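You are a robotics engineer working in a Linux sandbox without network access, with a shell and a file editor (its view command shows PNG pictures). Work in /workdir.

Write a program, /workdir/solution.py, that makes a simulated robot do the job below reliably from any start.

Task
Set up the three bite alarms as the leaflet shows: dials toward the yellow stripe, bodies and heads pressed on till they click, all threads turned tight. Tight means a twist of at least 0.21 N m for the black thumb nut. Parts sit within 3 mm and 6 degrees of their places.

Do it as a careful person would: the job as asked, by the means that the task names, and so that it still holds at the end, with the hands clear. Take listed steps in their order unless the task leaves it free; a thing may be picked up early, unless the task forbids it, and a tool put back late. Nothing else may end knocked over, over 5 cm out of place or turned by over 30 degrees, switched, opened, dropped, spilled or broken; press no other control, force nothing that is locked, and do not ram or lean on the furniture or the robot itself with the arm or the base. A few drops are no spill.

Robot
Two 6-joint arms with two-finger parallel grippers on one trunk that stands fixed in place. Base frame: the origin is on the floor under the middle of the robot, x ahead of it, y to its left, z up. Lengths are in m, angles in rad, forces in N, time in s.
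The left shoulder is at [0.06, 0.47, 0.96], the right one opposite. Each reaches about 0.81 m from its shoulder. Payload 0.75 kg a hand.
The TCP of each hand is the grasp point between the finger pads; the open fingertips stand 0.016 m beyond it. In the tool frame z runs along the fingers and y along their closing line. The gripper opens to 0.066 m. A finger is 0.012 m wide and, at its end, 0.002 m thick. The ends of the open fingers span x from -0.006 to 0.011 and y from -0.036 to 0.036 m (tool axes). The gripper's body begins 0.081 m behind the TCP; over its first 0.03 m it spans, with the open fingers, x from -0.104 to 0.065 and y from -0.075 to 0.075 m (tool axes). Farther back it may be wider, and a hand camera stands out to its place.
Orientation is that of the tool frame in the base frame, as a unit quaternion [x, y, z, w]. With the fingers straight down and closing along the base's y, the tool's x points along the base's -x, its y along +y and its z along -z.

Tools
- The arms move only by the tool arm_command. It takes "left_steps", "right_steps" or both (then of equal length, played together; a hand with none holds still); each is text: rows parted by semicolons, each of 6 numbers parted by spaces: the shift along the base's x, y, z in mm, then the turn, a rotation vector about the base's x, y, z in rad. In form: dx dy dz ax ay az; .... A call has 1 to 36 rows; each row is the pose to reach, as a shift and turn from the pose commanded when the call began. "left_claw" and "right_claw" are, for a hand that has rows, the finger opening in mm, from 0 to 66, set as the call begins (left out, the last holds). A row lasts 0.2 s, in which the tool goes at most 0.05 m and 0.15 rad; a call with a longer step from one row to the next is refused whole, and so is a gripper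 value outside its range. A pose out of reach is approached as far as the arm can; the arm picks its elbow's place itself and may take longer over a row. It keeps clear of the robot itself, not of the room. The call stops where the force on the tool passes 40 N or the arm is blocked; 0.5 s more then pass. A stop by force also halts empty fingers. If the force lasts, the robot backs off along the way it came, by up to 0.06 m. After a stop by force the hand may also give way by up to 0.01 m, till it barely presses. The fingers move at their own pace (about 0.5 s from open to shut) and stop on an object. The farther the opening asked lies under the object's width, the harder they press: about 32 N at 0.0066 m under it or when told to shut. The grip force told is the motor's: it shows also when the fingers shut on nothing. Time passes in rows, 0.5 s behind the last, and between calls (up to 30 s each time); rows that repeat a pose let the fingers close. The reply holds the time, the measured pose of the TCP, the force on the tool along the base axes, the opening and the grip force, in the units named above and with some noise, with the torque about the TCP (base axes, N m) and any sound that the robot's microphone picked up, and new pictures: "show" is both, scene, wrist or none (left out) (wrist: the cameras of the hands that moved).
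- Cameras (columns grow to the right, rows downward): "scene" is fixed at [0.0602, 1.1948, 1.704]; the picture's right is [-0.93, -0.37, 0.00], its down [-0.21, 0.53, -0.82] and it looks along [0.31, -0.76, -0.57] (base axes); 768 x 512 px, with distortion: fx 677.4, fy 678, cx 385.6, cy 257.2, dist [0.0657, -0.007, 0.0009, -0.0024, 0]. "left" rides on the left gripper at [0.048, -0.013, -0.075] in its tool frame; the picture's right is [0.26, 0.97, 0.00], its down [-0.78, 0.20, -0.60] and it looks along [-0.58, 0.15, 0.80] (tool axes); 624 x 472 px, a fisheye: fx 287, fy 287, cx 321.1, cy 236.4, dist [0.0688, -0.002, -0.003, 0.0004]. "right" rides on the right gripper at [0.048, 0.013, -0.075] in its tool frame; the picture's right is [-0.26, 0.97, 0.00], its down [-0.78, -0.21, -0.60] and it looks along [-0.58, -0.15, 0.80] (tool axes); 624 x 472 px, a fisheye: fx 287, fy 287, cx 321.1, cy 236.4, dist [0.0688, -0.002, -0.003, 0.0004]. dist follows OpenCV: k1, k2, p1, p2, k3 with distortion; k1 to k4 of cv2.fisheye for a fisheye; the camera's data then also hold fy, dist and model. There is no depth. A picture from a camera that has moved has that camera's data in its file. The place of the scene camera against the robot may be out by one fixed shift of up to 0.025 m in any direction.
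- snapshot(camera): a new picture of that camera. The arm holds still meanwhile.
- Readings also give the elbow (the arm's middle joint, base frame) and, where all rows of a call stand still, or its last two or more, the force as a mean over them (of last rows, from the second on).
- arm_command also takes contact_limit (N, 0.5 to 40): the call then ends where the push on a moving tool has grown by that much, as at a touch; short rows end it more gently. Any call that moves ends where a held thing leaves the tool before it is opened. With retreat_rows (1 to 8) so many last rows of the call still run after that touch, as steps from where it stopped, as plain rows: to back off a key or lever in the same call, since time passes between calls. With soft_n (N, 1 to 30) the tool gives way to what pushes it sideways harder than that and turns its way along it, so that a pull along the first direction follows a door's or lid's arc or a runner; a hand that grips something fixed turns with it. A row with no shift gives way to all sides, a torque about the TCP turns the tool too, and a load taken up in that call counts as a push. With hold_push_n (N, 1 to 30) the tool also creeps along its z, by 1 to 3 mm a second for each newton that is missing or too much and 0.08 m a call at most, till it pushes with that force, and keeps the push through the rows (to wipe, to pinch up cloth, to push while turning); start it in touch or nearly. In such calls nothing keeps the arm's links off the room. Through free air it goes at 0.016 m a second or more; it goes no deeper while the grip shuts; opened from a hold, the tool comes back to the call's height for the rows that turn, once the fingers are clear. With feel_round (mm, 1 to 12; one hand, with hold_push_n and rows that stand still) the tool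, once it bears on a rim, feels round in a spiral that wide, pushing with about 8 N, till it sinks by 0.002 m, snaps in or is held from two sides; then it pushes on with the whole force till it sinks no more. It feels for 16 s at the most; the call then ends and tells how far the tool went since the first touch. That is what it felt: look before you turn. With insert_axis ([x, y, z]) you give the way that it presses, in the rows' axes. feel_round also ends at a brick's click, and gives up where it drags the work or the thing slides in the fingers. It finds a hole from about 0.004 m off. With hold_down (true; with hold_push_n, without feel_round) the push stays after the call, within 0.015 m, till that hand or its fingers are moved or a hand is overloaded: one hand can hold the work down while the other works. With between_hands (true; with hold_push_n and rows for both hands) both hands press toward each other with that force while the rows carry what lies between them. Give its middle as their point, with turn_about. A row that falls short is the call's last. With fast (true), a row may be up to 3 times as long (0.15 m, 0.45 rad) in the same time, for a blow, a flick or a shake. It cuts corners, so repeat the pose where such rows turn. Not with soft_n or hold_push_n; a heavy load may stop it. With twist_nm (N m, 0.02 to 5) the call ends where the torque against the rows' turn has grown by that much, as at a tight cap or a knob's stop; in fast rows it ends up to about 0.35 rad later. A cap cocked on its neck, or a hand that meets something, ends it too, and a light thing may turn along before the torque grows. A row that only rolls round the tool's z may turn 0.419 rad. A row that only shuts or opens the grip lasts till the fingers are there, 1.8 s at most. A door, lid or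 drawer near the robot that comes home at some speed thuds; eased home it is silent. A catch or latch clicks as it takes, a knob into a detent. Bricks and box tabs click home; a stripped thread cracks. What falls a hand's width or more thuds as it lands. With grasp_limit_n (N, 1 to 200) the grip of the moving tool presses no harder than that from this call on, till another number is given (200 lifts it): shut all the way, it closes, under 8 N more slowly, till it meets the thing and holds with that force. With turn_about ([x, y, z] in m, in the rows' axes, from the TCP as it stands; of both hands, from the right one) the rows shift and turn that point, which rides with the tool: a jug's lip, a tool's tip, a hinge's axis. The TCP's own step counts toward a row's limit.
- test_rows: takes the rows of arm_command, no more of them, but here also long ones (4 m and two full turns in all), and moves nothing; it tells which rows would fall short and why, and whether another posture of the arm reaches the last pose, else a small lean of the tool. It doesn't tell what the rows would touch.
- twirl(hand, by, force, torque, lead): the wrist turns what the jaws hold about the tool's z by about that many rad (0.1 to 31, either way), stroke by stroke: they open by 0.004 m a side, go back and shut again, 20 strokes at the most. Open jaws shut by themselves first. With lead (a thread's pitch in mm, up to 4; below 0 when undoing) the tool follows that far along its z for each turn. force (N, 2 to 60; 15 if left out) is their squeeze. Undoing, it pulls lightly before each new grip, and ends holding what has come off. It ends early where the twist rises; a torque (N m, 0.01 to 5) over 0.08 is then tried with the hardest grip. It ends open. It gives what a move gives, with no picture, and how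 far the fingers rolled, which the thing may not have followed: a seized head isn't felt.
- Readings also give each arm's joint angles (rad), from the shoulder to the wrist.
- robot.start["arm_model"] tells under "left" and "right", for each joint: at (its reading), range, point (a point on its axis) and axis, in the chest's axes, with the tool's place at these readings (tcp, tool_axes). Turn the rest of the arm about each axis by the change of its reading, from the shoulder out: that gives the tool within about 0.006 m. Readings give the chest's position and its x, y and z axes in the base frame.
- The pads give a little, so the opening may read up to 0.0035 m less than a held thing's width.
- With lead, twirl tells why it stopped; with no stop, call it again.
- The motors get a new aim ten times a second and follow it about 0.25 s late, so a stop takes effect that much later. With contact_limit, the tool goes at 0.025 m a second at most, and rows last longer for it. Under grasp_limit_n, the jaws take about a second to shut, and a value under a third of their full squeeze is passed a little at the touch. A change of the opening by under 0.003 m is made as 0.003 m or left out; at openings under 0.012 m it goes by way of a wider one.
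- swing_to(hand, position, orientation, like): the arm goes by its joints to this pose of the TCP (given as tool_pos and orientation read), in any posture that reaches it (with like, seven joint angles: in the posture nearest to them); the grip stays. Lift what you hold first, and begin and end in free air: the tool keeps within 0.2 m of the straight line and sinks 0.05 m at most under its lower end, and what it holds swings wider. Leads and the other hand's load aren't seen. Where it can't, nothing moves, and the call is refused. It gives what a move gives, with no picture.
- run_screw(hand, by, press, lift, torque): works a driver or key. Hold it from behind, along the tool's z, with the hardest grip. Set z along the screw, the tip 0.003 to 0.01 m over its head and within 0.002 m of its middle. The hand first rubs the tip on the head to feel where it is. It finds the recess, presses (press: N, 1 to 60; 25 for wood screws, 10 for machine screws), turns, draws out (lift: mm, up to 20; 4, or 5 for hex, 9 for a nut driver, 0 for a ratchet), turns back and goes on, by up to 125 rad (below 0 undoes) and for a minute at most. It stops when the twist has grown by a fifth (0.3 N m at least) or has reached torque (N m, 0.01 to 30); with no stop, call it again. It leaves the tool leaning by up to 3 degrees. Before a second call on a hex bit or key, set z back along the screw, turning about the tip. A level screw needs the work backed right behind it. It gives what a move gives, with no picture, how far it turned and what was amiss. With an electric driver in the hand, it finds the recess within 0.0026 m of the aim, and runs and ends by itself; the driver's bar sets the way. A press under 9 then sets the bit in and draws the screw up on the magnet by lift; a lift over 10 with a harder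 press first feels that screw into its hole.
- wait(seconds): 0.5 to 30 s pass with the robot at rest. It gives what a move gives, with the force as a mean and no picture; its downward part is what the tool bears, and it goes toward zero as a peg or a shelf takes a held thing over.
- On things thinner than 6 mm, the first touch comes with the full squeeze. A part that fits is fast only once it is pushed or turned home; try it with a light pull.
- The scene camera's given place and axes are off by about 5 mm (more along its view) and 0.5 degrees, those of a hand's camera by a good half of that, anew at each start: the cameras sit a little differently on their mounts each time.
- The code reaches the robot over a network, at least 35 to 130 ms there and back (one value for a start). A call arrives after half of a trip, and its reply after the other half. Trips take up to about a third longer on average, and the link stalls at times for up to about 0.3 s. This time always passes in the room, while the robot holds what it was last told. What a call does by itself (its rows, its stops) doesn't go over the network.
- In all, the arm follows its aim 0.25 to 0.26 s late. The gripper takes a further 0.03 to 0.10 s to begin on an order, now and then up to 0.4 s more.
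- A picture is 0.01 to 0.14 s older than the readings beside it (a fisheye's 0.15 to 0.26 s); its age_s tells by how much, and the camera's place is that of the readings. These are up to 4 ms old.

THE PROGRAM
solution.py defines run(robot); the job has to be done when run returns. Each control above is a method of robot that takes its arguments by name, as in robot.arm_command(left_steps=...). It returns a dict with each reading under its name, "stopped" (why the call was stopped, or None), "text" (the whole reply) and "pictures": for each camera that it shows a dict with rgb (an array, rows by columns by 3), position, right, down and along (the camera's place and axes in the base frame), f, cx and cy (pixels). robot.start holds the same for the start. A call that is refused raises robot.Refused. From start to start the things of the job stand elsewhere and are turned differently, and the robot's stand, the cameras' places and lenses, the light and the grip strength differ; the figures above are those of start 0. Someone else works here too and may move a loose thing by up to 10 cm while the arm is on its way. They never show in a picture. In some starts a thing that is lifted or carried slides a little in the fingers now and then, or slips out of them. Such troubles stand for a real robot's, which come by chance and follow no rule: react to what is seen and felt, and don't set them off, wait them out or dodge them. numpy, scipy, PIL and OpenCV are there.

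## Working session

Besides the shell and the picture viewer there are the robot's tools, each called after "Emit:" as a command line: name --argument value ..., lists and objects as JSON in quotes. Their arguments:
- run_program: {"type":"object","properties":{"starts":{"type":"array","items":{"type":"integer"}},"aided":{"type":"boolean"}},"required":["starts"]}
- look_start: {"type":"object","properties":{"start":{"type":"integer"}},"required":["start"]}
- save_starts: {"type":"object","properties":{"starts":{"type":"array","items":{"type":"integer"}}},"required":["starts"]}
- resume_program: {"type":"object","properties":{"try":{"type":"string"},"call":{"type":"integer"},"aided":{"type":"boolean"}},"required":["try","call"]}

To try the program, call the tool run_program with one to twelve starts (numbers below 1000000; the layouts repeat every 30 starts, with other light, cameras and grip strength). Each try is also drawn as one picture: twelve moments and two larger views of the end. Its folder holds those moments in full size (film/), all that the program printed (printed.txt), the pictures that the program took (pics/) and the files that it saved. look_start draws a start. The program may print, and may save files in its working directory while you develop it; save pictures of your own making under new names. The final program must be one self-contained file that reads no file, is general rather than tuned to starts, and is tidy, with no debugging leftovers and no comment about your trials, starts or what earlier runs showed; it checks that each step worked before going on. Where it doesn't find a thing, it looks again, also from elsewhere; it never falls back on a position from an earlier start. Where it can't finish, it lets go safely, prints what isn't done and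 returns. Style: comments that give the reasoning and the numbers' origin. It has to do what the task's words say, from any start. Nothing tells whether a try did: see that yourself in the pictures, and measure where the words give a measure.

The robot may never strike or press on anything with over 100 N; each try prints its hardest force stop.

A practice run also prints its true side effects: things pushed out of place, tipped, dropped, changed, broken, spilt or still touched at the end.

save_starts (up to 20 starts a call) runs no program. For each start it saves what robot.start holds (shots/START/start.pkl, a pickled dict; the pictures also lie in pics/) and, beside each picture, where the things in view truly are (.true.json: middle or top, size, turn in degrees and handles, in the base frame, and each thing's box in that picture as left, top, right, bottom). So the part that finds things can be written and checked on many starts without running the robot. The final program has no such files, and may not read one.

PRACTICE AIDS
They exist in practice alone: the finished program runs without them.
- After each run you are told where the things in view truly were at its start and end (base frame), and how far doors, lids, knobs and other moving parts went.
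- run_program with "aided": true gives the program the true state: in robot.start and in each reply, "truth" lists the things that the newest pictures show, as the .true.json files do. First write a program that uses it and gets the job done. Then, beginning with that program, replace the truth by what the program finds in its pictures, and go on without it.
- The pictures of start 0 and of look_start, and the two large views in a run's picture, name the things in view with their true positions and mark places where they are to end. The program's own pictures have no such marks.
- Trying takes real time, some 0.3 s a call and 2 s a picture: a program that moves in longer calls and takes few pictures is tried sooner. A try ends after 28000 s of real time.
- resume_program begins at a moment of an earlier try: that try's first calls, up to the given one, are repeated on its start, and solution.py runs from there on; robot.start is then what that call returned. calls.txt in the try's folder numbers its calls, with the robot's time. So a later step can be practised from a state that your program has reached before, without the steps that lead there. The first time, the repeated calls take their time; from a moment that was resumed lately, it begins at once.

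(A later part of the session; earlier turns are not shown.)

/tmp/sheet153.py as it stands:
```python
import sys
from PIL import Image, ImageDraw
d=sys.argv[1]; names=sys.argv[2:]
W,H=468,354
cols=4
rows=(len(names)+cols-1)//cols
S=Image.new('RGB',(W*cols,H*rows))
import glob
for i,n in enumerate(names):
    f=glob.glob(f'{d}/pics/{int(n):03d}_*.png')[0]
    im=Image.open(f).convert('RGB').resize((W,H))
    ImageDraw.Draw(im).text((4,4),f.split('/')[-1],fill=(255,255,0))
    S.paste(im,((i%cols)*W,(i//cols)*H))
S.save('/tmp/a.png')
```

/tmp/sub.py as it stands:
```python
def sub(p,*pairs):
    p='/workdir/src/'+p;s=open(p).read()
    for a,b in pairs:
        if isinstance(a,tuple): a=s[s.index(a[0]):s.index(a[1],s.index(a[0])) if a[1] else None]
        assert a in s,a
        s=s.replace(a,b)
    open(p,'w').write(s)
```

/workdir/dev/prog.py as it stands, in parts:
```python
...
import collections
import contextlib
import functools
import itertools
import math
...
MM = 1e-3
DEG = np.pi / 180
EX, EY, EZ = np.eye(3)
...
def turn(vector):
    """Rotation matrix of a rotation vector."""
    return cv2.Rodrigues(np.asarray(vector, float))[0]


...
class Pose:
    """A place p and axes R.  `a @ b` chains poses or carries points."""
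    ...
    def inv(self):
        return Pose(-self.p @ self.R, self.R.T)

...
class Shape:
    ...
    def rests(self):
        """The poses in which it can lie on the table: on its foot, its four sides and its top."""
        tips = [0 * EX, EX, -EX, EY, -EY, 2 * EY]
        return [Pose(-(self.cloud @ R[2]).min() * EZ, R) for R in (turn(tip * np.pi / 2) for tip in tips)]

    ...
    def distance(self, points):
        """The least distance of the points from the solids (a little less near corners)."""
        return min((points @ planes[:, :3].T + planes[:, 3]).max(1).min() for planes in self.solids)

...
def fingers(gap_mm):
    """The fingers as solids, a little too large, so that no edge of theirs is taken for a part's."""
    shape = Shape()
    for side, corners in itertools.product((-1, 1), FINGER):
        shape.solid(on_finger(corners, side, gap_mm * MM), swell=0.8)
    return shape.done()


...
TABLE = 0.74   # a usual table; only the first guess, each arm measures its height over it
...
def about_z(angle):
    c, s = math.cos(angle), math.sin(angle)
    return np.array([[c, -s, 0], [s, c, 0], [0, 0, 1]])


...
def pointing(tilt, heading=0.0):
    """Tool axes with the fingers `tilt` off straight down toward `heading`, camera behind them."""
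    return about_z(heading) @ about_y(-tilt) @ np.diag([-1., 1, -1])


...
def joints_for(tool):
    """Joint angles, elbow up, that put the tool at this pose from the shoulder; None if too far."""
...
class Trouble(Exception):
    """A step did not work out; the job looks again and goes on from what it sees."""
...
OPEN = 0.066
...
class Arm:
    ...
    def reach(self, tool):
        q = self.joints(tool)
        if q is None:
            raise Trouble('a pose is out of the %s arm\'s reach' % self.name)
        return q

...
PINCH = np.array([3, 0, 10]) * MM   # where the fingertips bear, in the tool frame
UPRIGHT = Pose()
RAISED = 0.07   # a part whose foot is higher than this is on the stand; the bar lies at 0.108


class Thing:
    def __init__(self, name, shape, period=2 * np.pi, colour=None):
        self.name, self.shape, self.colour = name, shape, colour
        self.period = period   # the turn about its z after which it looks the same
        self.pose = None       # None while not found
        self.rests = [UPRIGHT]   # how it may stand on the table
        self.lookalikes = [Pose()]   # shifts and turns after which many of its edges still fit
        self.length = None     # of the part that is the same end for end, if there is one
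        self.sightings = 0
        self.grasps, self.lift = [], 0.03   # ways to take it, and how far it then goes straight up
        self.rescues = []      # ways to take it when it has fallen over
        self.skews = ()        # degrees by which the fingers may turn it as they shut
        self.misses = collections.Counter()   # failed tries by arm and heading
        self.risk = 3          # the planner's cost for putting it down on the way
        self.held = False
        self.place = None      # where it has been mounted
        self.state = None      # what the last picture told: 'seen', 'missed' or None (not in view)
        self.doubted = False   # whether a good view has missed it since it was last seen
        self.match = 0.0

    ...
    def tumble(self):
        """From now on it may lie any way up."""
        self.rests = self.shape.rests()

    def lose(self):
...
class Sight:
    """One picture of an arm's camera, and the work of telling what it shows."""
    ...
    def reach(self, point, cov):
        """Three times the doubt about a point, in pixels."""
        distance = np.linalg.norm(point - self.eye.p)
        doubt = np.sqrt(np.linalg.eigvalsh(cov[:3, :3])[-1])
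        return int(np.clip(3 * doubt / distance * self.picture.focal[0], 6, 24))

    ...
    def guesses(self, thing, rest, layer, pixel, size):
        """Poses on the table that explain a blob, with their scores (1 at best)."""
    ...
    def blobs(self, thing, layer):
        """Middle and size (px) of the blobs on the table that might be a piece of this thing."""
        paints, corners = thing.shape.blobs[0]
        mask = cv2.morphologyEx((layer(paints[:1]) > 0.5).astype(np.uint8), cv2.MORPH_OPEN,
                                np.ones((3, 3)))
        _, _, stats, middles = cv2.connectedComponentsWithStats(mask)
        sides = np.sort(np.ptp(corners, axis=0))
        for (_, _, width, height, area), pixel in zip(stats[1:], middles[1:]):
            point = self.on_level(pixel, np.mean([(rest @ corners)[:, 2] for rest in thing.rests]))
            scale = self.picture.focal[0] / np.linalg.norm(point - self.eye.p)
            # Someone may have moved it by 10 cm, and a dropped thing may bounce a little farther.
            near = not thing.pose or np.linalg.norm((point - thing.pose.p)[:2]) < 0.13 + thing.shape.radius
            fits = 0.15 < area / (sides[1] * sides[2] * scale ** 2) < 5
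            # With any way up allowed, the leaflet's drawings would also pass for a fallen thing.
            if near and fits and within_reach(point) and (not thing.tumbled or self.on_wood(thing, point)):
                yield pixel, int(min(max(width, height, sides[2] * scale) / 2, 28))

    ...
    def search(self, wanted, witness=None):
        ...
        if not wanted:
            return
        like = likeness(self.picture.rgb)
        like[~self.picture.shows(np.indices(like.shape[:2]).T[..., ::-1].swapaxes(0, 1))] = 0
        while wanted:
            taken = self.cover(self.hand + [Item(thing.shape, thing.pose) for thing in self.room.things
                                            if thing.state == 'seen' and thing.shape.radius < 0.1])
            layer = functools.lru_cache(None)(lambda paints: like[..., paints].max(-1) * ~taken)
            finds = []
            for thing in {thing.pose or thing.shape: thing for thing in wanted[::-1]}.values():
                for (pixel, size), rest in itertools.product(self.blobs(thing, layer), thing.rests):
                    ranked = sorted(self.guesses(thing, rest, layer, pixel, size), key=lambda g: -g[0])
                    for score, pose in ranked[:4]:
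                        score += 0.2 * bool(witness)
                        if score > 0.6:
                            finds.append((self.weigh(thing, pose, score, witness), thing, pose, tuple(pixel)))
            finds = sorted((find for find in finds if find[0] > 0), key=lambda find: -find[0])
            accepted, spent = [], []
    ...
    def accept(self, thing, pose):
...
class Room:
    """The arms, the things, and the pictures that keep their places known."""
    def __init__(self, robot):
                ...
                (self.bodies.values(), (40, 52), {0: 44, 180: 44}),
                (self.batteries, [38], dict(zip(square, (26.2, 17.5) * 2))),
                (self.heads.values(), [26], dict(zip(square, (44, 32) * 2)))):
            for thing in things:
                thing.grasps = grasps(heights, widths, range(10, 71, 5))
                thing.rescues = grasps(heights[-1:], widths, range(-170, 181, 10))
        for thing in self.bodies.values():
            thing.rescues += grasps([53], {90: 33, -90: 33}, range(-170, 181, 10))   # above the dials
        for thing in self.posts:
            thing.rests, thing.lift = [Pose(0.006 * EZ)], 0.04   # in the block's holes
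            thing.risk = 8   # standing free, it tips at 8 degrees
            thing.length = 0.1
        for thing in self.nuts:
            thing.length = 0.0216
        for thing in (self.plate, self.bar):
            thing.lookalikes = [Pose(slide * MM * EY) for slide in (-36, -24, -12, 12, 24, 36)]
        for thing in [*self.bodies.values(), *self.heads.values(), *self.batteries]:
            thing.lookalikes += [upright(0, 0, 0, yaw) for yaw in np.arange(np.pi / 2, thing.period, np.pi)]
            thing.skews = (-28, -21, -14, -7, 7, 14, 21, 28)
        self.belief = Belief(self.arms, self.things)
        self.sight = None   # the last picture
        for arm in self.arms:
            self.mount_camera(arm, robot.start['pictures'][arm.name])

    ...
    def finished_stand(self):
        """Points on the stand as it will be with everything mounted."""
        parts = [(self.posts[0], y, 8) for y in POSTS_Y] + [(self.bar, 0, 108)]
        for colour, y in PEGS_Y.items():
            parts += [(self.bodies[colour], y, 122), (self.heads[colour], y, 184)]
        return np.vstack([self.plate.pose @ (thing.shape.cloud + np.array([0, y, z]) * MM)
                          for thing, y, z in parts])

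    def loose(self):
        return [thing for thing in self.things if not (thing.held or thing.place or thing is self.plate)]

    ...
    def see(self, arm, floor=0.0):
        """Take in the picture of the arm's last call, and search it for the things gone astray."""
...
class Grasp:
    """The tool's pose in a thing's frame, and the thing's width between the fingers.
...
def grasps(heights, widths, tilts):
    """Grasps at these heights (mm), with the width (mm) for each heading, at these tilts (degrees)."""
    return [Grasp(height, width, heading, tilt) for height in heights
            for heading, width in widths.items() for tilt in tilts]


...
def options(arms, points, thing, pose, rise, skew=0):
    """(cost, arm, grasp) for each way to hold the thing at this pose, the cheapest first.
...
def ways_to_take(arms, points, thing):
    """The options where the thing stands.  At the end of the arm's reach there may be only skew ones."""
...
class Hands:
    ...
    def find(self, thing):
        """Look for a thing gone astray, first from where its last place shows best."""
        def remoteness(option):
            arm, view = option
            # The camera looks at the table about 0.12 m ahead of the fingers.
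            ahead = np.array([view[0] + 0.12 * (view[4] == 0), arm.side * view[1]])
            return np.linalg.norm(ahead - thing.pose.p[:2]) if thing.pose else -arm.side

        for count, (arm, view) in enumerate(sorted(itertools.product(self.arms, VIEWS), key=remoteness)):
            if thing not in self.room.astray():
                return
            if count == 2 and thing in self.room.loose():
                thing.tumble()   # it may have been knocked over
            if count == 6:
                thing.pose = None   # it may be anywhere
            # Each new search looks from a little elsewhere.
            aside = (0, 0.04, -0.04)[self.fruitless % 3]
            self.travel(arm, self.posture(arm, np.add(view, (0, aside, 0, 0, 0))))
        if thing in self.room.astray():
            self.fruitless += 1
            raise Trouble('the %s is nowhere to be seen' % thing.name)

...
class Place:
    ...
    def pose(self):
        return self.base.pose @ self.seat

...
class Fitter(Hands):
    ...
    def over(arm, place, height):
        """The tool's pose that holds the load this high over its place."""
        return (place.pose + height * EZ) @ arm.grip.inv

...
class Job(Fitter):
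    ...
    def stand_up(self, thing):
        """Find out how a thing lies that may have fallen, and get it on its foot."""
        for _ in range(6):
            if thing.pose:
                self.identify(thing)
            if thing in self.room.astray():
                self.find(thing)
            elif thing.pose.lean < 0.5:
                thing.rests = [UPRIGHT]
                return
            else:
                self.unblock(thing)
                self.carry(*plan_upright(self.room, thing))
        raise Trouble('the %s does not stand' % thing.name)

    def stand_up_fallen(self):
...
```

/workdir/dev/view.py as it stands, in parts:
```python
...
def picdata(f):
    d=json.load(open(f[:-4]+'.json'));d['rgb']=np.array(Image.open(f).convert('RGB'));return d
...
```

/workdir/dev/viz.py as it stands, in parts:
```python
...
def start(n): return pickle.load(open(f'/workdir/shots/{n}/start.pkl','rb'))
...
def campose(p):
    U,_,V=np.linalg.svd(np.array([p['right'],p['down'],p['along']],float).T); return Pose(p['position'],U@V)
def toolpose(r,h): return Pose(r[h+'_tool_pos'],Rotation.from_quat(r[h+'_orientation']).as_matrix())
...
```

```bash
cd /workdir; cat src/i_planning.py; cat dev/viz.py | head -30; nproc; ls runs/050_start191/pics | grep png | tail -22 | tr '\n' ' '
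```

```text
# ---------------------------------------------------------------------------
# Planning: which hand takes a thing how, and by which way it travels
# ---------------------------------------------------------------------------

class Grasp:
    """The tool's pose in a thing's frame, and the thing's width between the fingers.

    The fingers may come up to it by a `skew` off square; shutting, they turn it square.
    """

    def __init__(self, height, width, heading, tilt, skew=0):
        self.height, self.heading, self.tilt = height, heading, tilt
        self.pose = Pose(height * MM * EZ, pointing(tilt * DEG, heading * DEG)) @ Pose(-PINCH)
        self.approach = upright(0, 0, 0, skew * DEG) @ self.pose
        self.width = width * MM
        self.opening = min(self.width + 0.022 + abs(skew) / 3 * MM, OPEN)

    def askew(self, skew):
        return Grasp(self.height, self.width / MM, self.heading, self.tilt, skew)


def grasps(heights, widths, tilts):
    """Grasps at these heights (mm), with the width (mm) for each heading, at these tilts (degrees)."""
    return [Grasp(height, width, heading, tilt) for height in heights
            for heading, width in widths.items() for tilt in tilts]


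def shortfall(value, good):
    return max(0.0, 1 - value / good) ** 2


class Space:
    """The free room for an arm's hand among these points of the things."""

    def __init__(self, arm, points):
        self.arm, self.points = arm, points

    def clearance(self, tool, gap, load=None):
        """Distance of the hand from the things; with a load, also of that and from the table."""
        near = self.points[np.linalg.norm(self.points - tool @ (0, 0, -0.08), axis=1) < 0.28]
        shape = hand(round(gap / MM))
        # The fingertips may come right down to the table.
        least = (tool @ shape.cloud[shape.cloud[:, 2] < 0])[:, 2].min()
        if len(near):
            least = min(least, shape.distance(tool.inv @ near))
        if load:
            pose = tool @ self.arm.grip
            least = min(least, (pose @ load.shape.cloud)[:, 2].min(),
                        load.shape.distance(pose.inv @ self.points))
        return least

    def strain(self, tool):
        """A cost for holding this pose: high near a straight elbow or wrist, endless beyond."""
        q = self.arm.joints(tool)
        # Nearer to straight than this, the robot's own solver falls short of the rows.
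        if q is None or q[2] - CRANK < 0.3 or q[4] < 0.3:
            return np.inf
        # A wrist nearer than 0.22 m brings the gripper's body, wider toward -x, against the robot's own.
        if (tool @ [(0, 0, -HAND), (-0.07, 0, -HAND)])[:, 0].min() < 0.22:
            return np.inf
        # A hard press needs an aim about 0.07 rad beyond where the shoulder stands.
        spare = np.abs(self.arm.limits - q[:, None]).min() - 0.07
        return (6 * shortfall(q[2] - CRANK, 0.8) + 3 * shortfall(q[4], 0.8) + 2 * shortfall(spare, 0.12)
                + 4 * (spare < 0) + 0.1 * q[3] ** 2 + 0.02 * q[5] ** 4)

    def cost(self, pose, hold, opening, rise):
        """What it costs to take or leave a thing at `pose`, with a straight way `rise` above it."""
        tool = pose @ hold
        cost = self.strain(tool)
        if cost == np.inf:
            return cost
        cost = max(cost, self.strain(tool + rise * EZ))
        # The camera should see the thing's foot: the picture ends 0.8 rad from its middle.
        _, down, ahead = (tool @ self.arm.mount).inv @ (pose.p - 0.01 * EZ)
        cost += 4 * ramp(math.atan2(-down, ahead), 0.65, 0.95)
        # The leaflet stands behind the parts, so the hand had best not reach far past them.
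        cost += 4 * ramp((tool @ hand(66).cloud)[:, 0].max(), 0.70, 0.76)
        for where in (tool, backed(tool), tool + rise * EZ):
            if cost < np.inf:
                clearance = self.clearance(where, opening)
                cost += 2 * shortfall(clearance, 0.02) if clearance > 0.003 else np.inf
        return cost if self.strain(backed(tool)) < np.inf else np.inf

    def route(self, goal, gap):
        """Joint angles to pass on the way to the angles `goal`, if possible 15 mm clear of everything."""
        arm = self.arm
        ends = [arm.tool, arm.tool_at(goal)]
        leeway = [self.clearance(end, gap, arm.load) for end in ends]

        @functools.lru_cache(None)
        def margin(a, b):
            """By how much the straight joint move keeps its distance; near the ends less will do."""
            a, b = np.array(a), np.array(b)
            count = int(np.abs(b - a).max() / 0.04) + 2
            tools = [arm.tool_at(q) for q in np.linspace(a, b, count)]
            return min(self.clearance(tool, gap, arm.load) - min(
                0.015, *(room - 0.002 + 0.15 * np.linalg.norm(tool.p - end.p)
                         for room, end in zip(leeway, ends))) for tool in tools)

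        def detours(end, q):
            inward, back = unit((arm.shoulder - end.p) * (1, 1, 0)), unit(end.R[:, 2] * (-1, -1, 0))
            for shift in [up * EZ + far * inward for up, far in (
                    (0.04, 0), (0.02, 0.05), (0.08, 0.03), (0.03, 0.12), (0.14, 0.08), (0.12, 0.2),
                    (0.22, 0.15))] + [0.01 * EZ + 0.06 * back, 0.04 * EZ + 0.1 * back]:
                if self.strain(end + shift) < np.inf:
                    yield tuple(arm.joints(end + shift))
            yield tuple(q)

        routes = sorted(([tuple(arm.q), a, b, tuple(goal)] for a in detours(ends[0], arm.q)
                         for b in detours(ends[1], goal)),
                        key=lambda route: np.linalg.norm(np.diff(route, axis=0), axis=1).sum())
        for least, route in itertools.product((0, -0.004, -0.008), routes):
            if all(margin(*leg) >= least for leg in (route[0:2], route[2:4], route[1:3])):
                return [np.array(b) for a, b in zip(route, route[1:]) if a != b]
        raise Trouble('no free way')


def backed(tool):
    """Where the open hand stands before a grasp and after letting go: 45 mm back along its fingers."""
    return tool @ Pose(-0.045 * EZ)


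def from_above(tool):
    """Whether the fingers point down more than level, and close about level."""
    return tool.R[2, 2] < -0.25 and abs(tool.R[2, 1]) < 0.55


def options(arms, points, thing, pose, rise, skew=0):
    """(cost, arm, grasp) for each way to hold the thing at this pose, the cheapest first.

    A skew costs more across a thing's wide side, where the fingers tend to jam on its corners.
    """
    usable = [grasp.askew(skew) if skew else grasp
              for grasp in (thing.rescues if pose.lean > 0.5 else thing.grasps)
              if from_above(pose @ grasp.pose)]
    found = [(Space(arm, points).cost(pose, grasp.approach, grasp.opening, rise)
              + thing.misses[arm, grasp.heading] + abs(skew) * grasp.width / 0.08, arm, grasp)
             for arm in arms for grasp in usable]
    return sorted((option for option in found if option[0] < np.inf), key=lambda option: option[0])


def ways_to_take(arms, points, thing):
    """The options where the thing stands.  At the end of the arm's reach there may be only skew ones."""
    found = options(arms, points, thing, thing.pose, thing.lift)
    if not found or found[0][0] > 9:
        for skew in thing.skews:
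            found += options(arms, points, thing, thing.pose, thing.lift, skew)
    return sorted(found, key=lambda option: option[0])


def varied(found):
    """Of the four best pairs of arm and heading, the cheapest option and two with other tilts."""
    kinds = {}
    for option in found:
        same = kinds.setdefault((option[1], option[2].heading), [])
        if len(same) < 3 and all(abs(option[2].tilt - other[2].tilt) >= 15 for other in same):
            same.append(option)
    return sum(list(kinds.values())[:4], [])


def in_middle(point):
    """From 0 to 1: how far a point is in the strip that both arms reach, where they hand things over."""
    return ramp(abs(point[1]), 0.25, 0.15)


def free_spots(points, thing, half_width, rest=UPRIGHT, yaws=(-25, 0, 25)):
    """Poses on the table in front of the stand, with room for the fingers around them."""
    rows = np.arange(0.025 - half_width, 0.03 + half_width, 0.05)
    rest = rest + (rest.R @ thing.shape.middle) * (-1, -1, 0)
    for x, y in itertools.product((0.33, 0.38, 0.43, 0.48), rows):
        if np.linalg.norm(points[:, :2] - (x, y), axis=1).min() > min(thing.shape.radius / 2, 0.02) + 0.03:
            for yaw in yaws:
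                spot = upright(x, y, 0, yaw * DEG) @ rest
                if thing.shape.distance(spot.inv @ points) > 0.02:
                    yield spot


def best_at(spot, found, points, weight=1):
    """The option that costs least if its grasp must also serve at this spot."""
    return min(((weight * cost + Space(arm, points).cost(spot, grasp.pose, grasp.opening, 0.03), arm, grasp)
                for cost, arm, grasp in found), key=lambda option: option[0], default=(np.inf, None, None))


def cheapest(carries, thing):
    return min(carries, key=lambda carry: carry[0], default=(np.inf, thing, None, None, None))


def plan(room, thing, places, rise):
    """The next carry toward one of `places`: (cost, thing, arm, grasp, where it ends).

    No hand reaches both the far parts and all of the stand, and a grasp steep enough to get
    between other parts is too steep for the stand.  The thing is then put down on the way.
    """
    points = room.points([thing])
    takes = ways_to_take(room.arms, points, thing)
    leaves = {place: options(room.arms, points, thing, place, rise) for place in places}
    # Placing needs the better posture, so it counts twice.
    plans = [(first + 2 * last, thing, arm, grasp, place) for first, arm, grasp in takes for place in places
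             for last, other, same in leaves[place] if other is arm and same is grasp]
    leaves = sorted(sum(leaves.values(), []), key=lambda option: option[0])
    direct = min((carry[0] for carry in plans), default=np.inf)
    if takes and leaves and direct > takes[0][0] + 2 * leaves[0][0] + thing.risk:
        for spot in free_spots(points, thing, 0.225):
            first, arm, grasp = best_at(spot, varied(takes), points)
            if first < np.inf:
                last = best_at(spot, varied(leaves), points, 2)[0]
                plans.append((first + last + thing.risk, thing, arm, grasp, spot))
    return cheapest(plans, thing)


def plan_upright(room, thing):
    """A carry, as above, that stands a fallen thing up, or else lays it where that can be done."""
    points = room.points([thing])
    takes = options(room.arms, points, thing, thing.pose, thing.lift)
    points = np.vstack([points, room.finished_stand()])
    plans = []
    for rest in thing.rests[:5]:
        fitting = [option for option in takes if from_above(rest @ option[2].pose)][:12]
        # With these tilts the fingers point down both before and after the thing is stood up.
        later = [(4, arm, grasp) for arm in room.arms for grasp in thing.rescues
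                 if grasp.tilt in (40, 60) and from_above(rest @ grasp.pose)]
        spots = free_spots(points, thing, 0.425, rest, range(-180, 180, 30)) if fitting else ()
        for spot in sorted(spots, key=lambda spot: np.linalg.norm(spot.p - thing.pose.p))[:200]:
            cost, arm, grasp = best_at(spot, fitting, points)
            if cost < np.inf:
                cost += best_at(spot, later, points)[0] if rest.lean else abs(wrap(spot.yaw, thing.period))
                plans.append((cost, thing, arm, grasp, spot))
    return cheapest(plans, thing)


def plan_aside(room, thing, other):
    """A carry, as above, to a spot where the thing is easy to take and out of the way to `other`."""
    points = room.points([thing])
    takes = varied(ways_to_take(room.arms, points, thing))
    points = np.vstack([points, room.finished_stand()])
    ways = options(room.arms, room.points(room.loose()), other, other.pose, other.lift)[:6]
    reserved = np.vstack([points] + [other.pose @ backed(way[2].pose) @ hand(66).cloud for way in ways])
    # Most parts go onto the stand with the fingers about 55 degrees off upright.
    later = [(0, arm, grasp) for arm in room.arms for grasp in thing.grasps
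             if grasp.heading == 0 and grasp.tilt == 55]
    plans = []
    for spot in free_spots(reserved[reserved[:, 2] < 0.12], thing, 0.425) if takes else ():
        first, arm, grasp = best_at(spot, takes, points)
        plans.append((first + min(best_at(spot, later, points)[0], 3) + 2 * in_middle(spot.p),
                      thing, arm, grasp, spot))
    return cheapest(plans, thing)
import pickle, json, os
from scipy.optimize import least_squares
np.set_printoptions(suppress=True,linewidth=200,precision=2)
def start(n): return pickle.load(open(f'/workdir/shots/{n}/start.pkl','rb'))
def save(path,rgb): cv2.imwrite(path,np.ascontiguousarray(np.clip(rgb,0,255).astype(np.uint8)[...,::-1]))
def campose(p):
    U,_,V=np.linalg.svd(np.array([p['right'],p['down'],p['along']],float).T); return Pose(p['position'],U@V)
def toolpose(r,h): return Pose(r[h+'_tool_pos'],Rotation.from_quat(r[h+'_orientation']).as_matrix())
def wb(p):
    a=p['rgb'].astype(float); r,g,b=a[...,0],a[...,1],a[...,2]
    m=(r>g)&(g>b)&((r-b)/(r+1)>0.25)&(r>70)
    return (WOOD/np.median(a[m],0)).astype(np.float32)
def mm(v): return np.r_[v[:3]*1000,np.degrees(v[3:])].round(2)
def draw(pic,items,eye,s=2,crop=None,size=None,gamma=0.8):
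    E=[(it,Edges(pic,it,eye,items,4)) for it in items if it.measured]
    if crop=='auto' or isinstance(crop,int):
        px=np.vstack([e.pixels for k,(it,e) in enumerate(E) if e.count and (crop=='auto' or k==crop)]+[np.zeros((0,2))])
        if len(px)==0: px=np.array([[0,0],[600,470.]])
        c=(px.min(0)+px.max(0))/2; hw=max(np.ptp(px,axis=0).max()/2+14,30); x0,y0=c-hw; W=H=size or 400; s=W/(2*hw)
    elif crop: x0,y0,x1,y1=crop; W,H=int((x1-x0)*s),int((y1-y0)*s)
    else: x0=y0=0; W,H=int(624*s),int(472*s)
    a=cv2.warpAffine(255*np.clip(pic.rgb/255,0,1)**gamma,np.array([[s,0,-x0*s],[0,s,-y0*s]],float),(W,H),flags=cv2.INTER_CUBIC)
    a=np.clip(a,0,255).astype(np.uint8)
    for it,e in E:
        if not e.count: continue
        o,w=e.nearest(np.zeros(e.count),1.0)
        for p,ww in zip(e.pixels,w):
            cv2.circle(a,tuple(((p-[x0,y0])*s*16).astype(int).tolist()),16,(0,255,255) if ww>0.35 else (255,0,255),-1,cv2.LINE_AA,4)
    return np.ascontiguousarray(a[::-1,::-1])
def label(a,t):
2
503_right.png 505_right.png 507_right.png 508_right.png 509_right.png 510_right.png 511_right.png 512_right.png 513_right.png 514_right.png 515_right.png 516_right.png 517_right.png 518_right.png 519_right.png 520_right.png 521_right.png 522_right.png 523_right.png 525_right.png 526_right.png 527_right.png 
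```

```bash
mkdir -p /tmp/w; cd /workdir; cat > /tmp/w/rp.py <<'EOF'
"""Replay an unaided run's pictures (joints from the camera's pose)."""
import sys;sys.path.insert(0,'/workdir/dev')
from view import *
import prog,time
def fresh(run):
    n=int(run.split('start')[-1])
    f=n if os.path.exists(f'/workdir/shots/{n}/start.pkl') else n%30
    class R: start=dict(globals()['start'](f))
    R.start['pictures']={a:picdata(f'{run}/pics/000_{a}.png') for a in('left','right')}
    room=Room(R)
    for arm in room.arms:
        p=globals()['start'](f)['pictures'][arm.name]
        arm.told=campose(p).inv@toolpose(R.start,arm.name)
    return room
def feed(room,f,gap=OPEN):
    arm=room.arms['right' in f.split('/')[-1]];arm.picture=picdata(f)
    tool=campose(arm.picture)@arm.told
    arm.q=joints_for(tool+-(arm.shoulder+TABLE*EZ));arm.gap=gap
    return arm
def pics(run): return sorted(glob.glob(run+'/pics/*t.png'))[2:]
def num(f): return int(f.split('/')[-1][:3])
def brief(room): return ' '.join('%s(%.0f,%.0f)%s%.0f/%d'%(t.name[0]+t.name.split()[-1][:3],*t.pose.p[:2]*1000,(t.state or '-')[0],t.match*100,t.sightings) for t in room.things if t.pose and t.colour)
if __name__=='__main__':
    run=glob.glob('/workdir/runs/'+sys.argv[1])[0];room=fresh(run)
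    _w=Sight.weigh
    def weigh(s,thing,pose,score,w):
        r=_w(s,thing,pose,score,w)
        if thing.colour=='red' and r>0: print('   ',thing.name,(pose.p*1000).round(),'score %.2f worth %.1f'%(score,r))
        return r
    Sight.weigh=weigh
    for f in pics(run)[:int(sys.argv[2])]:
        arm=feed(room,f);room.see(arm);print(num(f),brief(room))
EOF
time python /tmp/w/rp.py 050_start198 6
```

```text
    red head [339. 357.   0.] score 0.71 worth 8.5
    red head [341. 349.   0.] score 0.71 worth 8.5
3 bbod(338,172)s75/1 rhea(342,358)s65/1 ghea(467,286)s89/1 bhea(540,328)s87/1
5 bbod(342,174)s68/2 rhea(348,359)s62/1 ghea(473,285)s87/2 bhea(548,325)-87/1
    red body [350. 359.  -0.] score 0.85 worth 48.8
    red body [350. 359.  -0.] score 0.79 worth 45.6
    red body [350. 355.  -0.] score 0.71 worth 40.9
    red body [348. 358.  -0.] score 0.69 worth 40.0
    red body [348. 358.  -0.] score 0.82 worth 47.5
    red body [348. 358.  -0.] score 0.76 worth 43.9
    red body [351. 352.  -0.] score 0.73 worth 28.4
    red body [352. 354.  -0.] score 0.72 worth 38.6
    red body [350. 359.   0.] score 0.85 worth 48.9
    red body [350. 359.   0.] score 0.82 worth 47.3
    red body [350. 355.  -0.] score 0.71 worth 41.4
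    red body [349. 353.  -0.] score 0.82 worth 28.2
    red body [348. 358.  -0.] score 0.78 worth 44.9
    red body [351. 352.  -0.] score 0.73 worth 28.3
    red body [352. 354.  -0.] score 0.72 worth 38.7
7 gbod(452,438)s71/1 bbod(343,174)-68/2 rhea(350,360)m38/1 ghea(475,285)s84/3 bhea(549,324)s87/2
    red body [640. 370.  -0.] score 0.75 worth 15.8
9 gbod(455,437)s64/2 bbod(345,174)-68/2 rhea(352,359)-38/1 ghea(477,284)s85/4 bhea(552,323)s94/3
10 gbod(454,437)s77/3 bbod(344,174)-68/2 rhea(351,359)-38/1 ghea(476,284)-85/4 bhea(551,323)s88/4
    red body [637. 375.  -0.] score 0.66 worth 7.9
    red body [636. 374.  -0.] score 0.64 worth 7.6
13 gbod(454,437)-77/3 bbod(343,174)-68/2 rhea(351,359)-38/1 ghea(476,284)s80/5 bhea(551,323)-88/4
real	0m24.318s
user	0m31.637s
sys	0m0.211s
```

```bash
cd /workdir; ls runs/050_start191/pics | grep png | tail -32 | head -14 | tr '\n' ' '; python /tmp/sheet153.py runs/050_start191 $(ls runs/050_start191/pics | grep png | tail -27 | head -12 | cut -c1-3); grep -n "def battery_shape" -A16 src/c_things.py; grep -n "def head_shape" -A22 src/c_things.py; grep -n "def rests" -A16 src/b_shape.py
```

```text
487_left.png 488_left.png 492_left.png 493_left.png 494_left.png 496_left.png 499_right.png 500_right.png 501_right.png 502_right.png 503_right.png 505_right.png 507_right.png 508_right.png 132:def battery_shape():
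133-    shape = Shape(merit=0.37, rounding=0.5)   # its orange stands out little from the wood
134-    top = cuboid(both(8.65), both(13.1), (28.4, 44.5))
135-    shape.solid(top, 'orange', lambda m: m[2] > 28.5)
136-    shape.solid(cuboid(both(8.65), both(13.1), (0, 28.4)), 'dull', lambda m: 0.1 < m[2] < 28.3)
137-    for side in (-1, 1):
138-        shape.patch(facing(side * 8.65, both(13.1), (3, 28.4)), side * EX, 'dull', 'orange', (0, 2))
139-        for z, down in ((28.4, -EZ), (3, EZ)):
140-            shape.edge((-8.65, side * 13.1, z), (8.65, side * 13.1, z), (side * EY,) * 2, down,
141-                       ('dull', 'orange'))
142-    shape.solid(cuboid(both(4), both(11), (44.5, 48)))
143-    shape.blob(top, 'orange')
144-    return shape.done()
145-
146-
147-def head_shape(colour):
148-    shape = Shape(merit=0.52, rounding=1)
147:def head_shape(colour):
148-    shape = Shape(merit=0.52, rounding=1)
149-    shape.solid(cuboid(both(16), both(22), (0, 33.3)), colour)
150-    shape.rounding = 0
151-    for side in (-1, 1):
152-        ear = np.r_[cuboid(both(8.5), (side * 6.3, side * 21.9), [33.3]),
153-                    cuboid(both(8.5), (side * 16.1, side * 21.9), [60.2])]
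154-        shape.solid(ear, colour, lambda m: m[2] > 33.4, weight=0.5)
155-    shape.blob(np.vstack(shape.corners) / MM, colour)
156-    shape.solid(cuboid(both(6), both(7), (33.3, 44)))   # the roller between the ears
157-    return shape.done()
88:    def rests(self):
89-        """The poses in which it can lie on the table: on its foot, its four sides and its top."""
90-        tips = [0 * EX, EX, -EX, EY, -EY, 2 * EY]
91-        return [Pose(-(self.cloud @ R[2]).min() * EZ, R) for R in (turn(tip * np.pi / 2) for tip in tips)]
92-
93-    def contour(self, view):
94-        """Where the rounded edges show, seen along `view`: at the outline, else in the bend's middle."""
95-        both_ways = self.first + self.second
96-        outline = unit(np.cross(view, self.along))
97-        outline *= np.sign((outline * both_ways).sum(1))[:, None]
98-        inner = np.minimum((view * self.first).sum(1), (view * self.second).sum(1)) > 0
99-        axis = -2 * both_ways / ((both_ways ** 2).sum(1, keepdims=True) + 1e-6)
100-        return self.points + self.radii * (axis + np.where(inner[:, None], unit(both_ways), outline))
101-
102-    def distance(self, points):
103-        """The least distance of the points from the solids (a little less near corners)."""
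104-        return min((points @ planes[:, :3].T + planes[:, 3]).max(1).min() for planes in self.solids)
```

View /tmp/a.png

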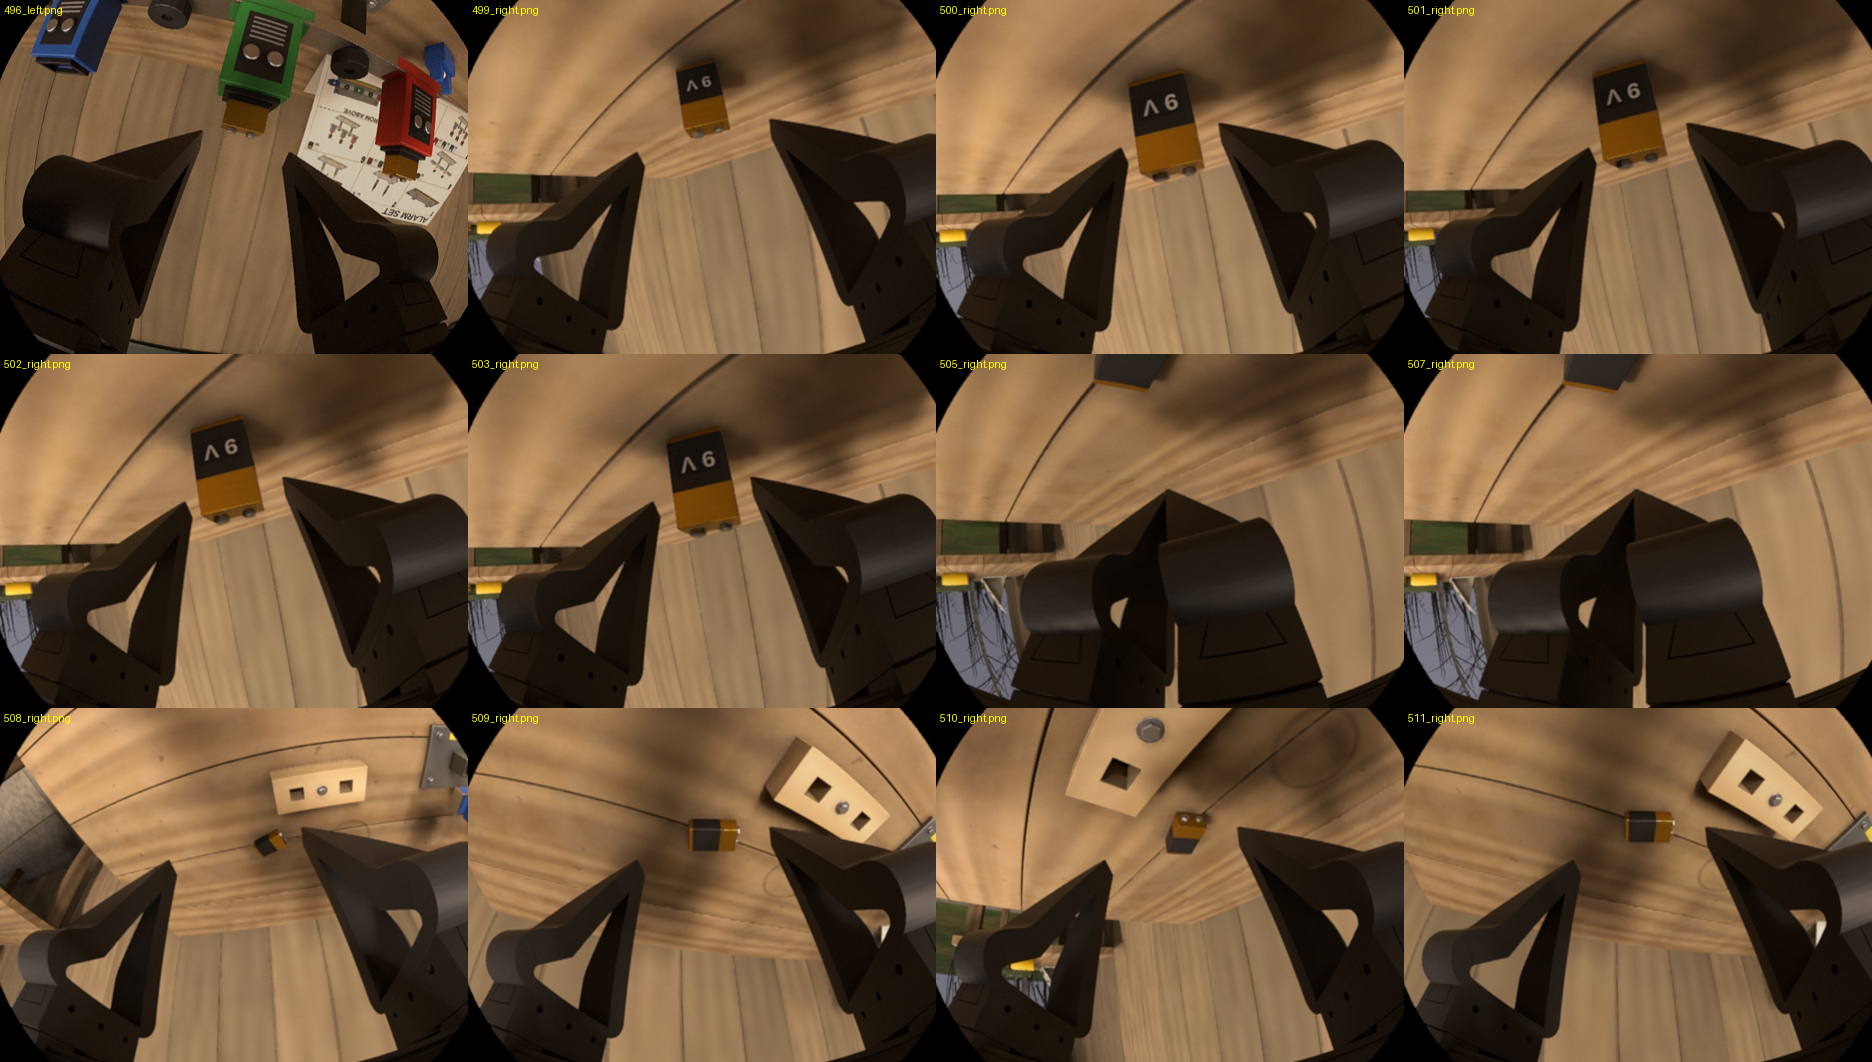

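```bash
cd /workdir; sed -n 1,30p src/a_base.py; grep -n "def turn" -A6 src/a_base.py; cat > /tmp/e3.py <<'EOF'
from sub import sub
sub('a_base.py',("import contextlib\n","import contextlib\nimport copy\n"))
sub('i_planning.py',
(('''    """The tool's pose in a thing's frame, and the thing's width between the fingers.
''','def grasps(heights'),
'''    """The tool's pose in a thing's frame, and the thing's width between the fingers (mm and degrees)."""

    def __init__(self, height, width, heading, tilt, roll=0):
        self.height, self.heading, self.tilt = height, heading, tilt
        axes = pointing(tilt * DEG, heading * DEG) @ about_z(roll * DEG)
        self.pose = self.approach = Pose(height * MM * EZ, axes) @ Pose(-PINCH)
        self.width = width * MM
        self.opening = min(self.width + 0.022, OPEN)

    def askew(self, skew, up):
        """The fingers may come by a `skew` off square about `up`; shutting, they turn the thing square."""
        other, middle = copy.copy(self), self.height * MM * EZ
        other.approach = Pose(middle, turn(skew * DEG * up)) @ Pose(-middle) @ self.pose
        other.opening = min(self.opening + abs(skew) / 3 * MM, OPEN)
        return other


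'''),
("grasp.askew(skew) if skew","grasp.askew(skew, pose.R[2]) if skew"),
("    takes = options(room.arms, points, thing, thing.pose, thing.lift)\n    points = np.vstack([points, room.finished_stand()])\n    plans = []\n    for rest",
 "    takes = ways_to_take(room.arms, points, thing)\n    points = np.vstack([points, room.finished_stand()])\n    plans = []\n    for rest"))
sub('h_looking.py',
("""        for thing in self.posts:
            thing.rests, thing.lift""","""        for thing in self.batteries:
            # By its ends, 44.5 mm apart or 48 over the terminals: for one that lies across the arm's reach.
            thing.rescues += [Grasp(24, 46.5, heading, 90, roll)
                              for heading in range(0, 360, 10) for roll in (-90, 90)]
        for thing in self.posts:
            thing.rests, thing.lift"""),
("thing.skews = (-28, -21, -14, -7, 7, 14, 21, 28)","thing.skews = SKEWS"))
sub('g_room.py',
("UPRIGHT = Pose()\n","UPRIGHT = Pose()\nSKEWS = (-28, -21, -14, -7, 7, 14, 21, 28)\n"),
("        self.rests = self.shape.rests()\n","        self.rests, self.skews = self.shape.rests(), SKEWS\n"),
("        self.misses = collections","        self.decoys = []       # points where something else passes for it\n        self.misses = collections"),
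("""            fits = 0.15 <""","""            near &= all(np.linalg.norm(point - decoy) > 0.03 for decoy in thing.decoys)
            fits = 0.15 <"""),
(("""            finds = []
            for thing in {thing.pose""","    def weigh("),
'''            finds = [find for thing in {thing.pose or thing.shape: thing for thing in wanted[::-1]}.values()
                     for find in self.finds(thing, wanted, layer, witness)]
            accepted, spent = [], []
            for worth, thing, pose, blob in sorted(finds, key=lambda find: -find[0]):
                twins = [other for other in wanted if other.shape is thing.shape]
                others = self.occupants(thing, pose, wanted)
                # A thing that this picture misses gives up its place to one that shows there plainly.
                free = all(other.state == 'missed' and other in self.room.loose() and worth > 30
                           for other in others)
                # One blob shows one thing; what else it holds is left for the next round.
                if twins and blob not in spent and free:
                    # Of equal things, take the one that was last seen nearest to here.
                    twin = min(twins, key=lambda twin: np.linalg.norm(twin.pose.p - pose.p)
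                               if twin.pose else 0.04)
                    if self.accept(twin, pose):
                        accepted, spent = accepted + [twin], spent + [blob]
                        wanted = [other for other in wanted if other is not twin] + others
                        for other in others:
                            other.pose = None
            if not accepted:
                return

    def finds(self, thing, wanted, layer, witness):
        """(worth, thing, pose, blob) for each good guess."""
        def weighed(kind, pixel, size):
            for rest in kind.rests:
                ranked = sorted(self.guesses(kind, rest, layer, pixel, size), key=lambda guess: -guess[0])
                for score, pose in ranked[:4]:
                    score += 0.2 * bool(witness)
                    if score > 0.6:
                        yield self.weigh(kind, pose, score, witness), pose

        # A body and its head have the same paint; a blob that the other one fits better is passed over.
        rivals = [other for other in self.room.loose() if thing.colour and other.colour == thing.colour
                  and other not in wanted and other.state != 'seen']
        for pixel, size in self.blobs(thing, layer):
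            least = max([0] + [worth for other in rivals for worth, _ in weighed(other, pixel, size)])
            for worth, pose in weighed(thing, pixel, size):
                if worth > least:
                    yield worth, thing, pose, tuple(pixel)

    def occupants(self, thing, pose, but):
        """The others that the thing, at this pose, would have its middle in or right by."""
        middle = pose @ thing.shape.middle[None]
        return [other for other in self.room.things + [self.room.block]
                if other.pose and not other.held and other not in but
                and other.shape.distance(other.pose.inv @ middle) < 0.005]

'''))
sub('j_skills.py',
("""            self.fruitless += 1
""","""            self.fruitless, thing.decoys = self.fruitless + 1, []
"""))
sub('z_job.py',
("""        raise Trouble('the %s does not stand' % thing.name)
""","""        if thing.pose:
            # Most likely something else keeps passing for it; the next search leaves that out.
            thing.decoys.append(thing.pose @ thing.shape.middle)
            thing.pose = None
        raise Trouble('the %s does not stand' % thing.name)
"""))
EOF
PYTHONPATH=/tmp python /tmp/e3.py && python dev/build.py && awk 'length>110' dev/prog.py; grep -n "collides" dev/prog.py; time python /tmp/w/rp.py 050_start198 8 | grep -v "^    "
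```

```text
"""Sets up three bite alarms on their stand, in the leaflet's order.

Two posts go into the plate, the bar over their studs, and two thumb nuts are turned tight on it.
Then each colour's body is snapped onto its peg, gets a battery, and has its head snapped on.

The fits are closer than the arms know their own place, so everything is steered by the hands'
cameras: the edges of known shapes are fitted to every picture, and one filter keeps the parts'
poses and the arms' errors in step.  Each step is checked by sight, grip width, click or twist,
and is tried again from what is then seen if it did not work.
"""

import collections
import contextlib
import functools
import itertools
import math

import cv2
import numpy as np
from scipy.spatial import ConvexHull
from scipy.spatial.transform import Rotation

MM = 1e-3
DEG = np.pi / 180
EX, EY, EZ = np.eye(3)


# ---------------------------------------------------------------------------
# Poses
# ---------------------------------------------------------------------------
32:def turn(vector):
33-    """Rotation matrix of a rotation vector."""
34-    return cv2.Rodrigues(np.asarray(vector, float))[0]
35-
36-
37:def turn_of(matrix):
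38-    """Rotation vector of a rotation matrix."""
39-    return Rotation.from_matrix(matrix).as_rotvec()
40-
41-
42-def unit(v):
43-    return v / (np.linalg.norm(v, axis=-1, keepdims=True) + 1e-12)
3 bbod(338,172)s75/1 rhea(342,358)s65/1 ghea(467,286)s89/1 bhea(540,328)s87/1
5 bbod(342,174)s68/2 rhea(348,359)s62/1 ghea(473,285)s87/2 bhea(548,325)-87/1
7 rbod(349,359)s81/1 gbod(452,438)s71/1 bbod(343,174)-68/2 rhea(637,373)s86/1 ghea(475,285)s84/3 bhea(549,324)s87/2
9 rbod(351,358)-81/1 gbod(455,437)s64/2 bbod(344,174)-68/2 rhea(640,372)s88/2 ghea(477,284)s85/4 bhea(552,323)s94/3
10 rbod(350,358)-81/1 gbod(454,437)s77/3 bbod(344,174)-68/2 rhea(638,372)s88/3 ghea(476,284)-85/4 bhea(551,323)s87/4
13 rbod(350,358)-81/1 gbod(453,437)-77/3 bbod(343,174)-68/2 rhea(637,372)-88/3 ghea(476,284)s79/5 bhea(550,323)-87/4
15 rbod(350,358)-81/1 gbod(453,437)-77/3 bbod(343,174)s91/3 rhea(637,372)-88/3 ghea(475,284)-79/5 bhea(550,323)-87/4
17 rbod(350,358)-81/1 gbod(453,437)-77/3 bbod(343,173)-91/3 rhea(637,372)-88/3 ghea(475,283)-79/5 bhea(550,323)-87/4
real	0m24.186s
user	0m32.035s
sys	0m0.240s
```

Emit:
save_starts --starts '[190,192,193,194,195,196,197,199,150,151,152,153,154,155,156,157,158,159]'

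```text
shots/190: start.pkl, pics/000_scene.true.json, pics/000_right.true.json, pics/000_left.true.json
shots/192: start.pkl, pics/000_scene.true.json, pics/000_right.true.json, pics/000_left.true.json
shots/193: start.pkl, pics/000_scene.true.json, pics/000_right.true.json, pics/000_left.true.json
shots/194: start.pkl, pics/000_scene.true.json, pics/000_right.true.json, pics/000_left.true.json
shots/195: start.pkl, pics/000_scene.true.json, pics/000_right.true.json, pics/000_left.true.json
shots/196: start.pkl, pics/000_scene.true.json, pics/000_right.true.json, pics/000_left.true.json
shots/197: start.pkl, pics/000_scene.true.json, pics/000_right.true.json, pics/000_left.true.json
shots/199: start.pkl, pics/000_scene.true.json, pics/000_right.true.json, pics/000_left.true.json
shots/150: start.pkl, pics/000_scene.true.json, pics/000_right.true.json, pics/000_left.true.json
shots/151: start.pkl, pics/000_scene.true.json, pics/000_right.true.json, pics/000_left.true.json
shots/152: start.pkl, pics/000_scene.true.json, pics/000_right.true.json, pics/000_left.true.json
shots/153: start.pkl, pics/000_scene.true.json, pics/000_right.true.json, pics/000_left.true.json
shots/154: start.pkl, pics/000_scene.true.json, pics/000_right.true.json, pics/000_left.true.json
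shots/155: start.pkl, pics/000_scene.true.json, pics/000_right.true.json, pics/000_left.true.json
shots/156: start.pkl, pics/000_scene.true.json, pics/000_right.true.json, pics/000_left.true.json
shots/157: start.pkl, pics/000_scene.true.json, pics/000_right.true.json, pics/000_left.true.json
shots/158: start.pkl, pics/000_scene.true.json, pics/000_right.true.json, pics/000_left.true.json
shots/159: start.pkl, pics/000_scene.true.json, pics/000_right.true.json, pics/000_left.true.json
```

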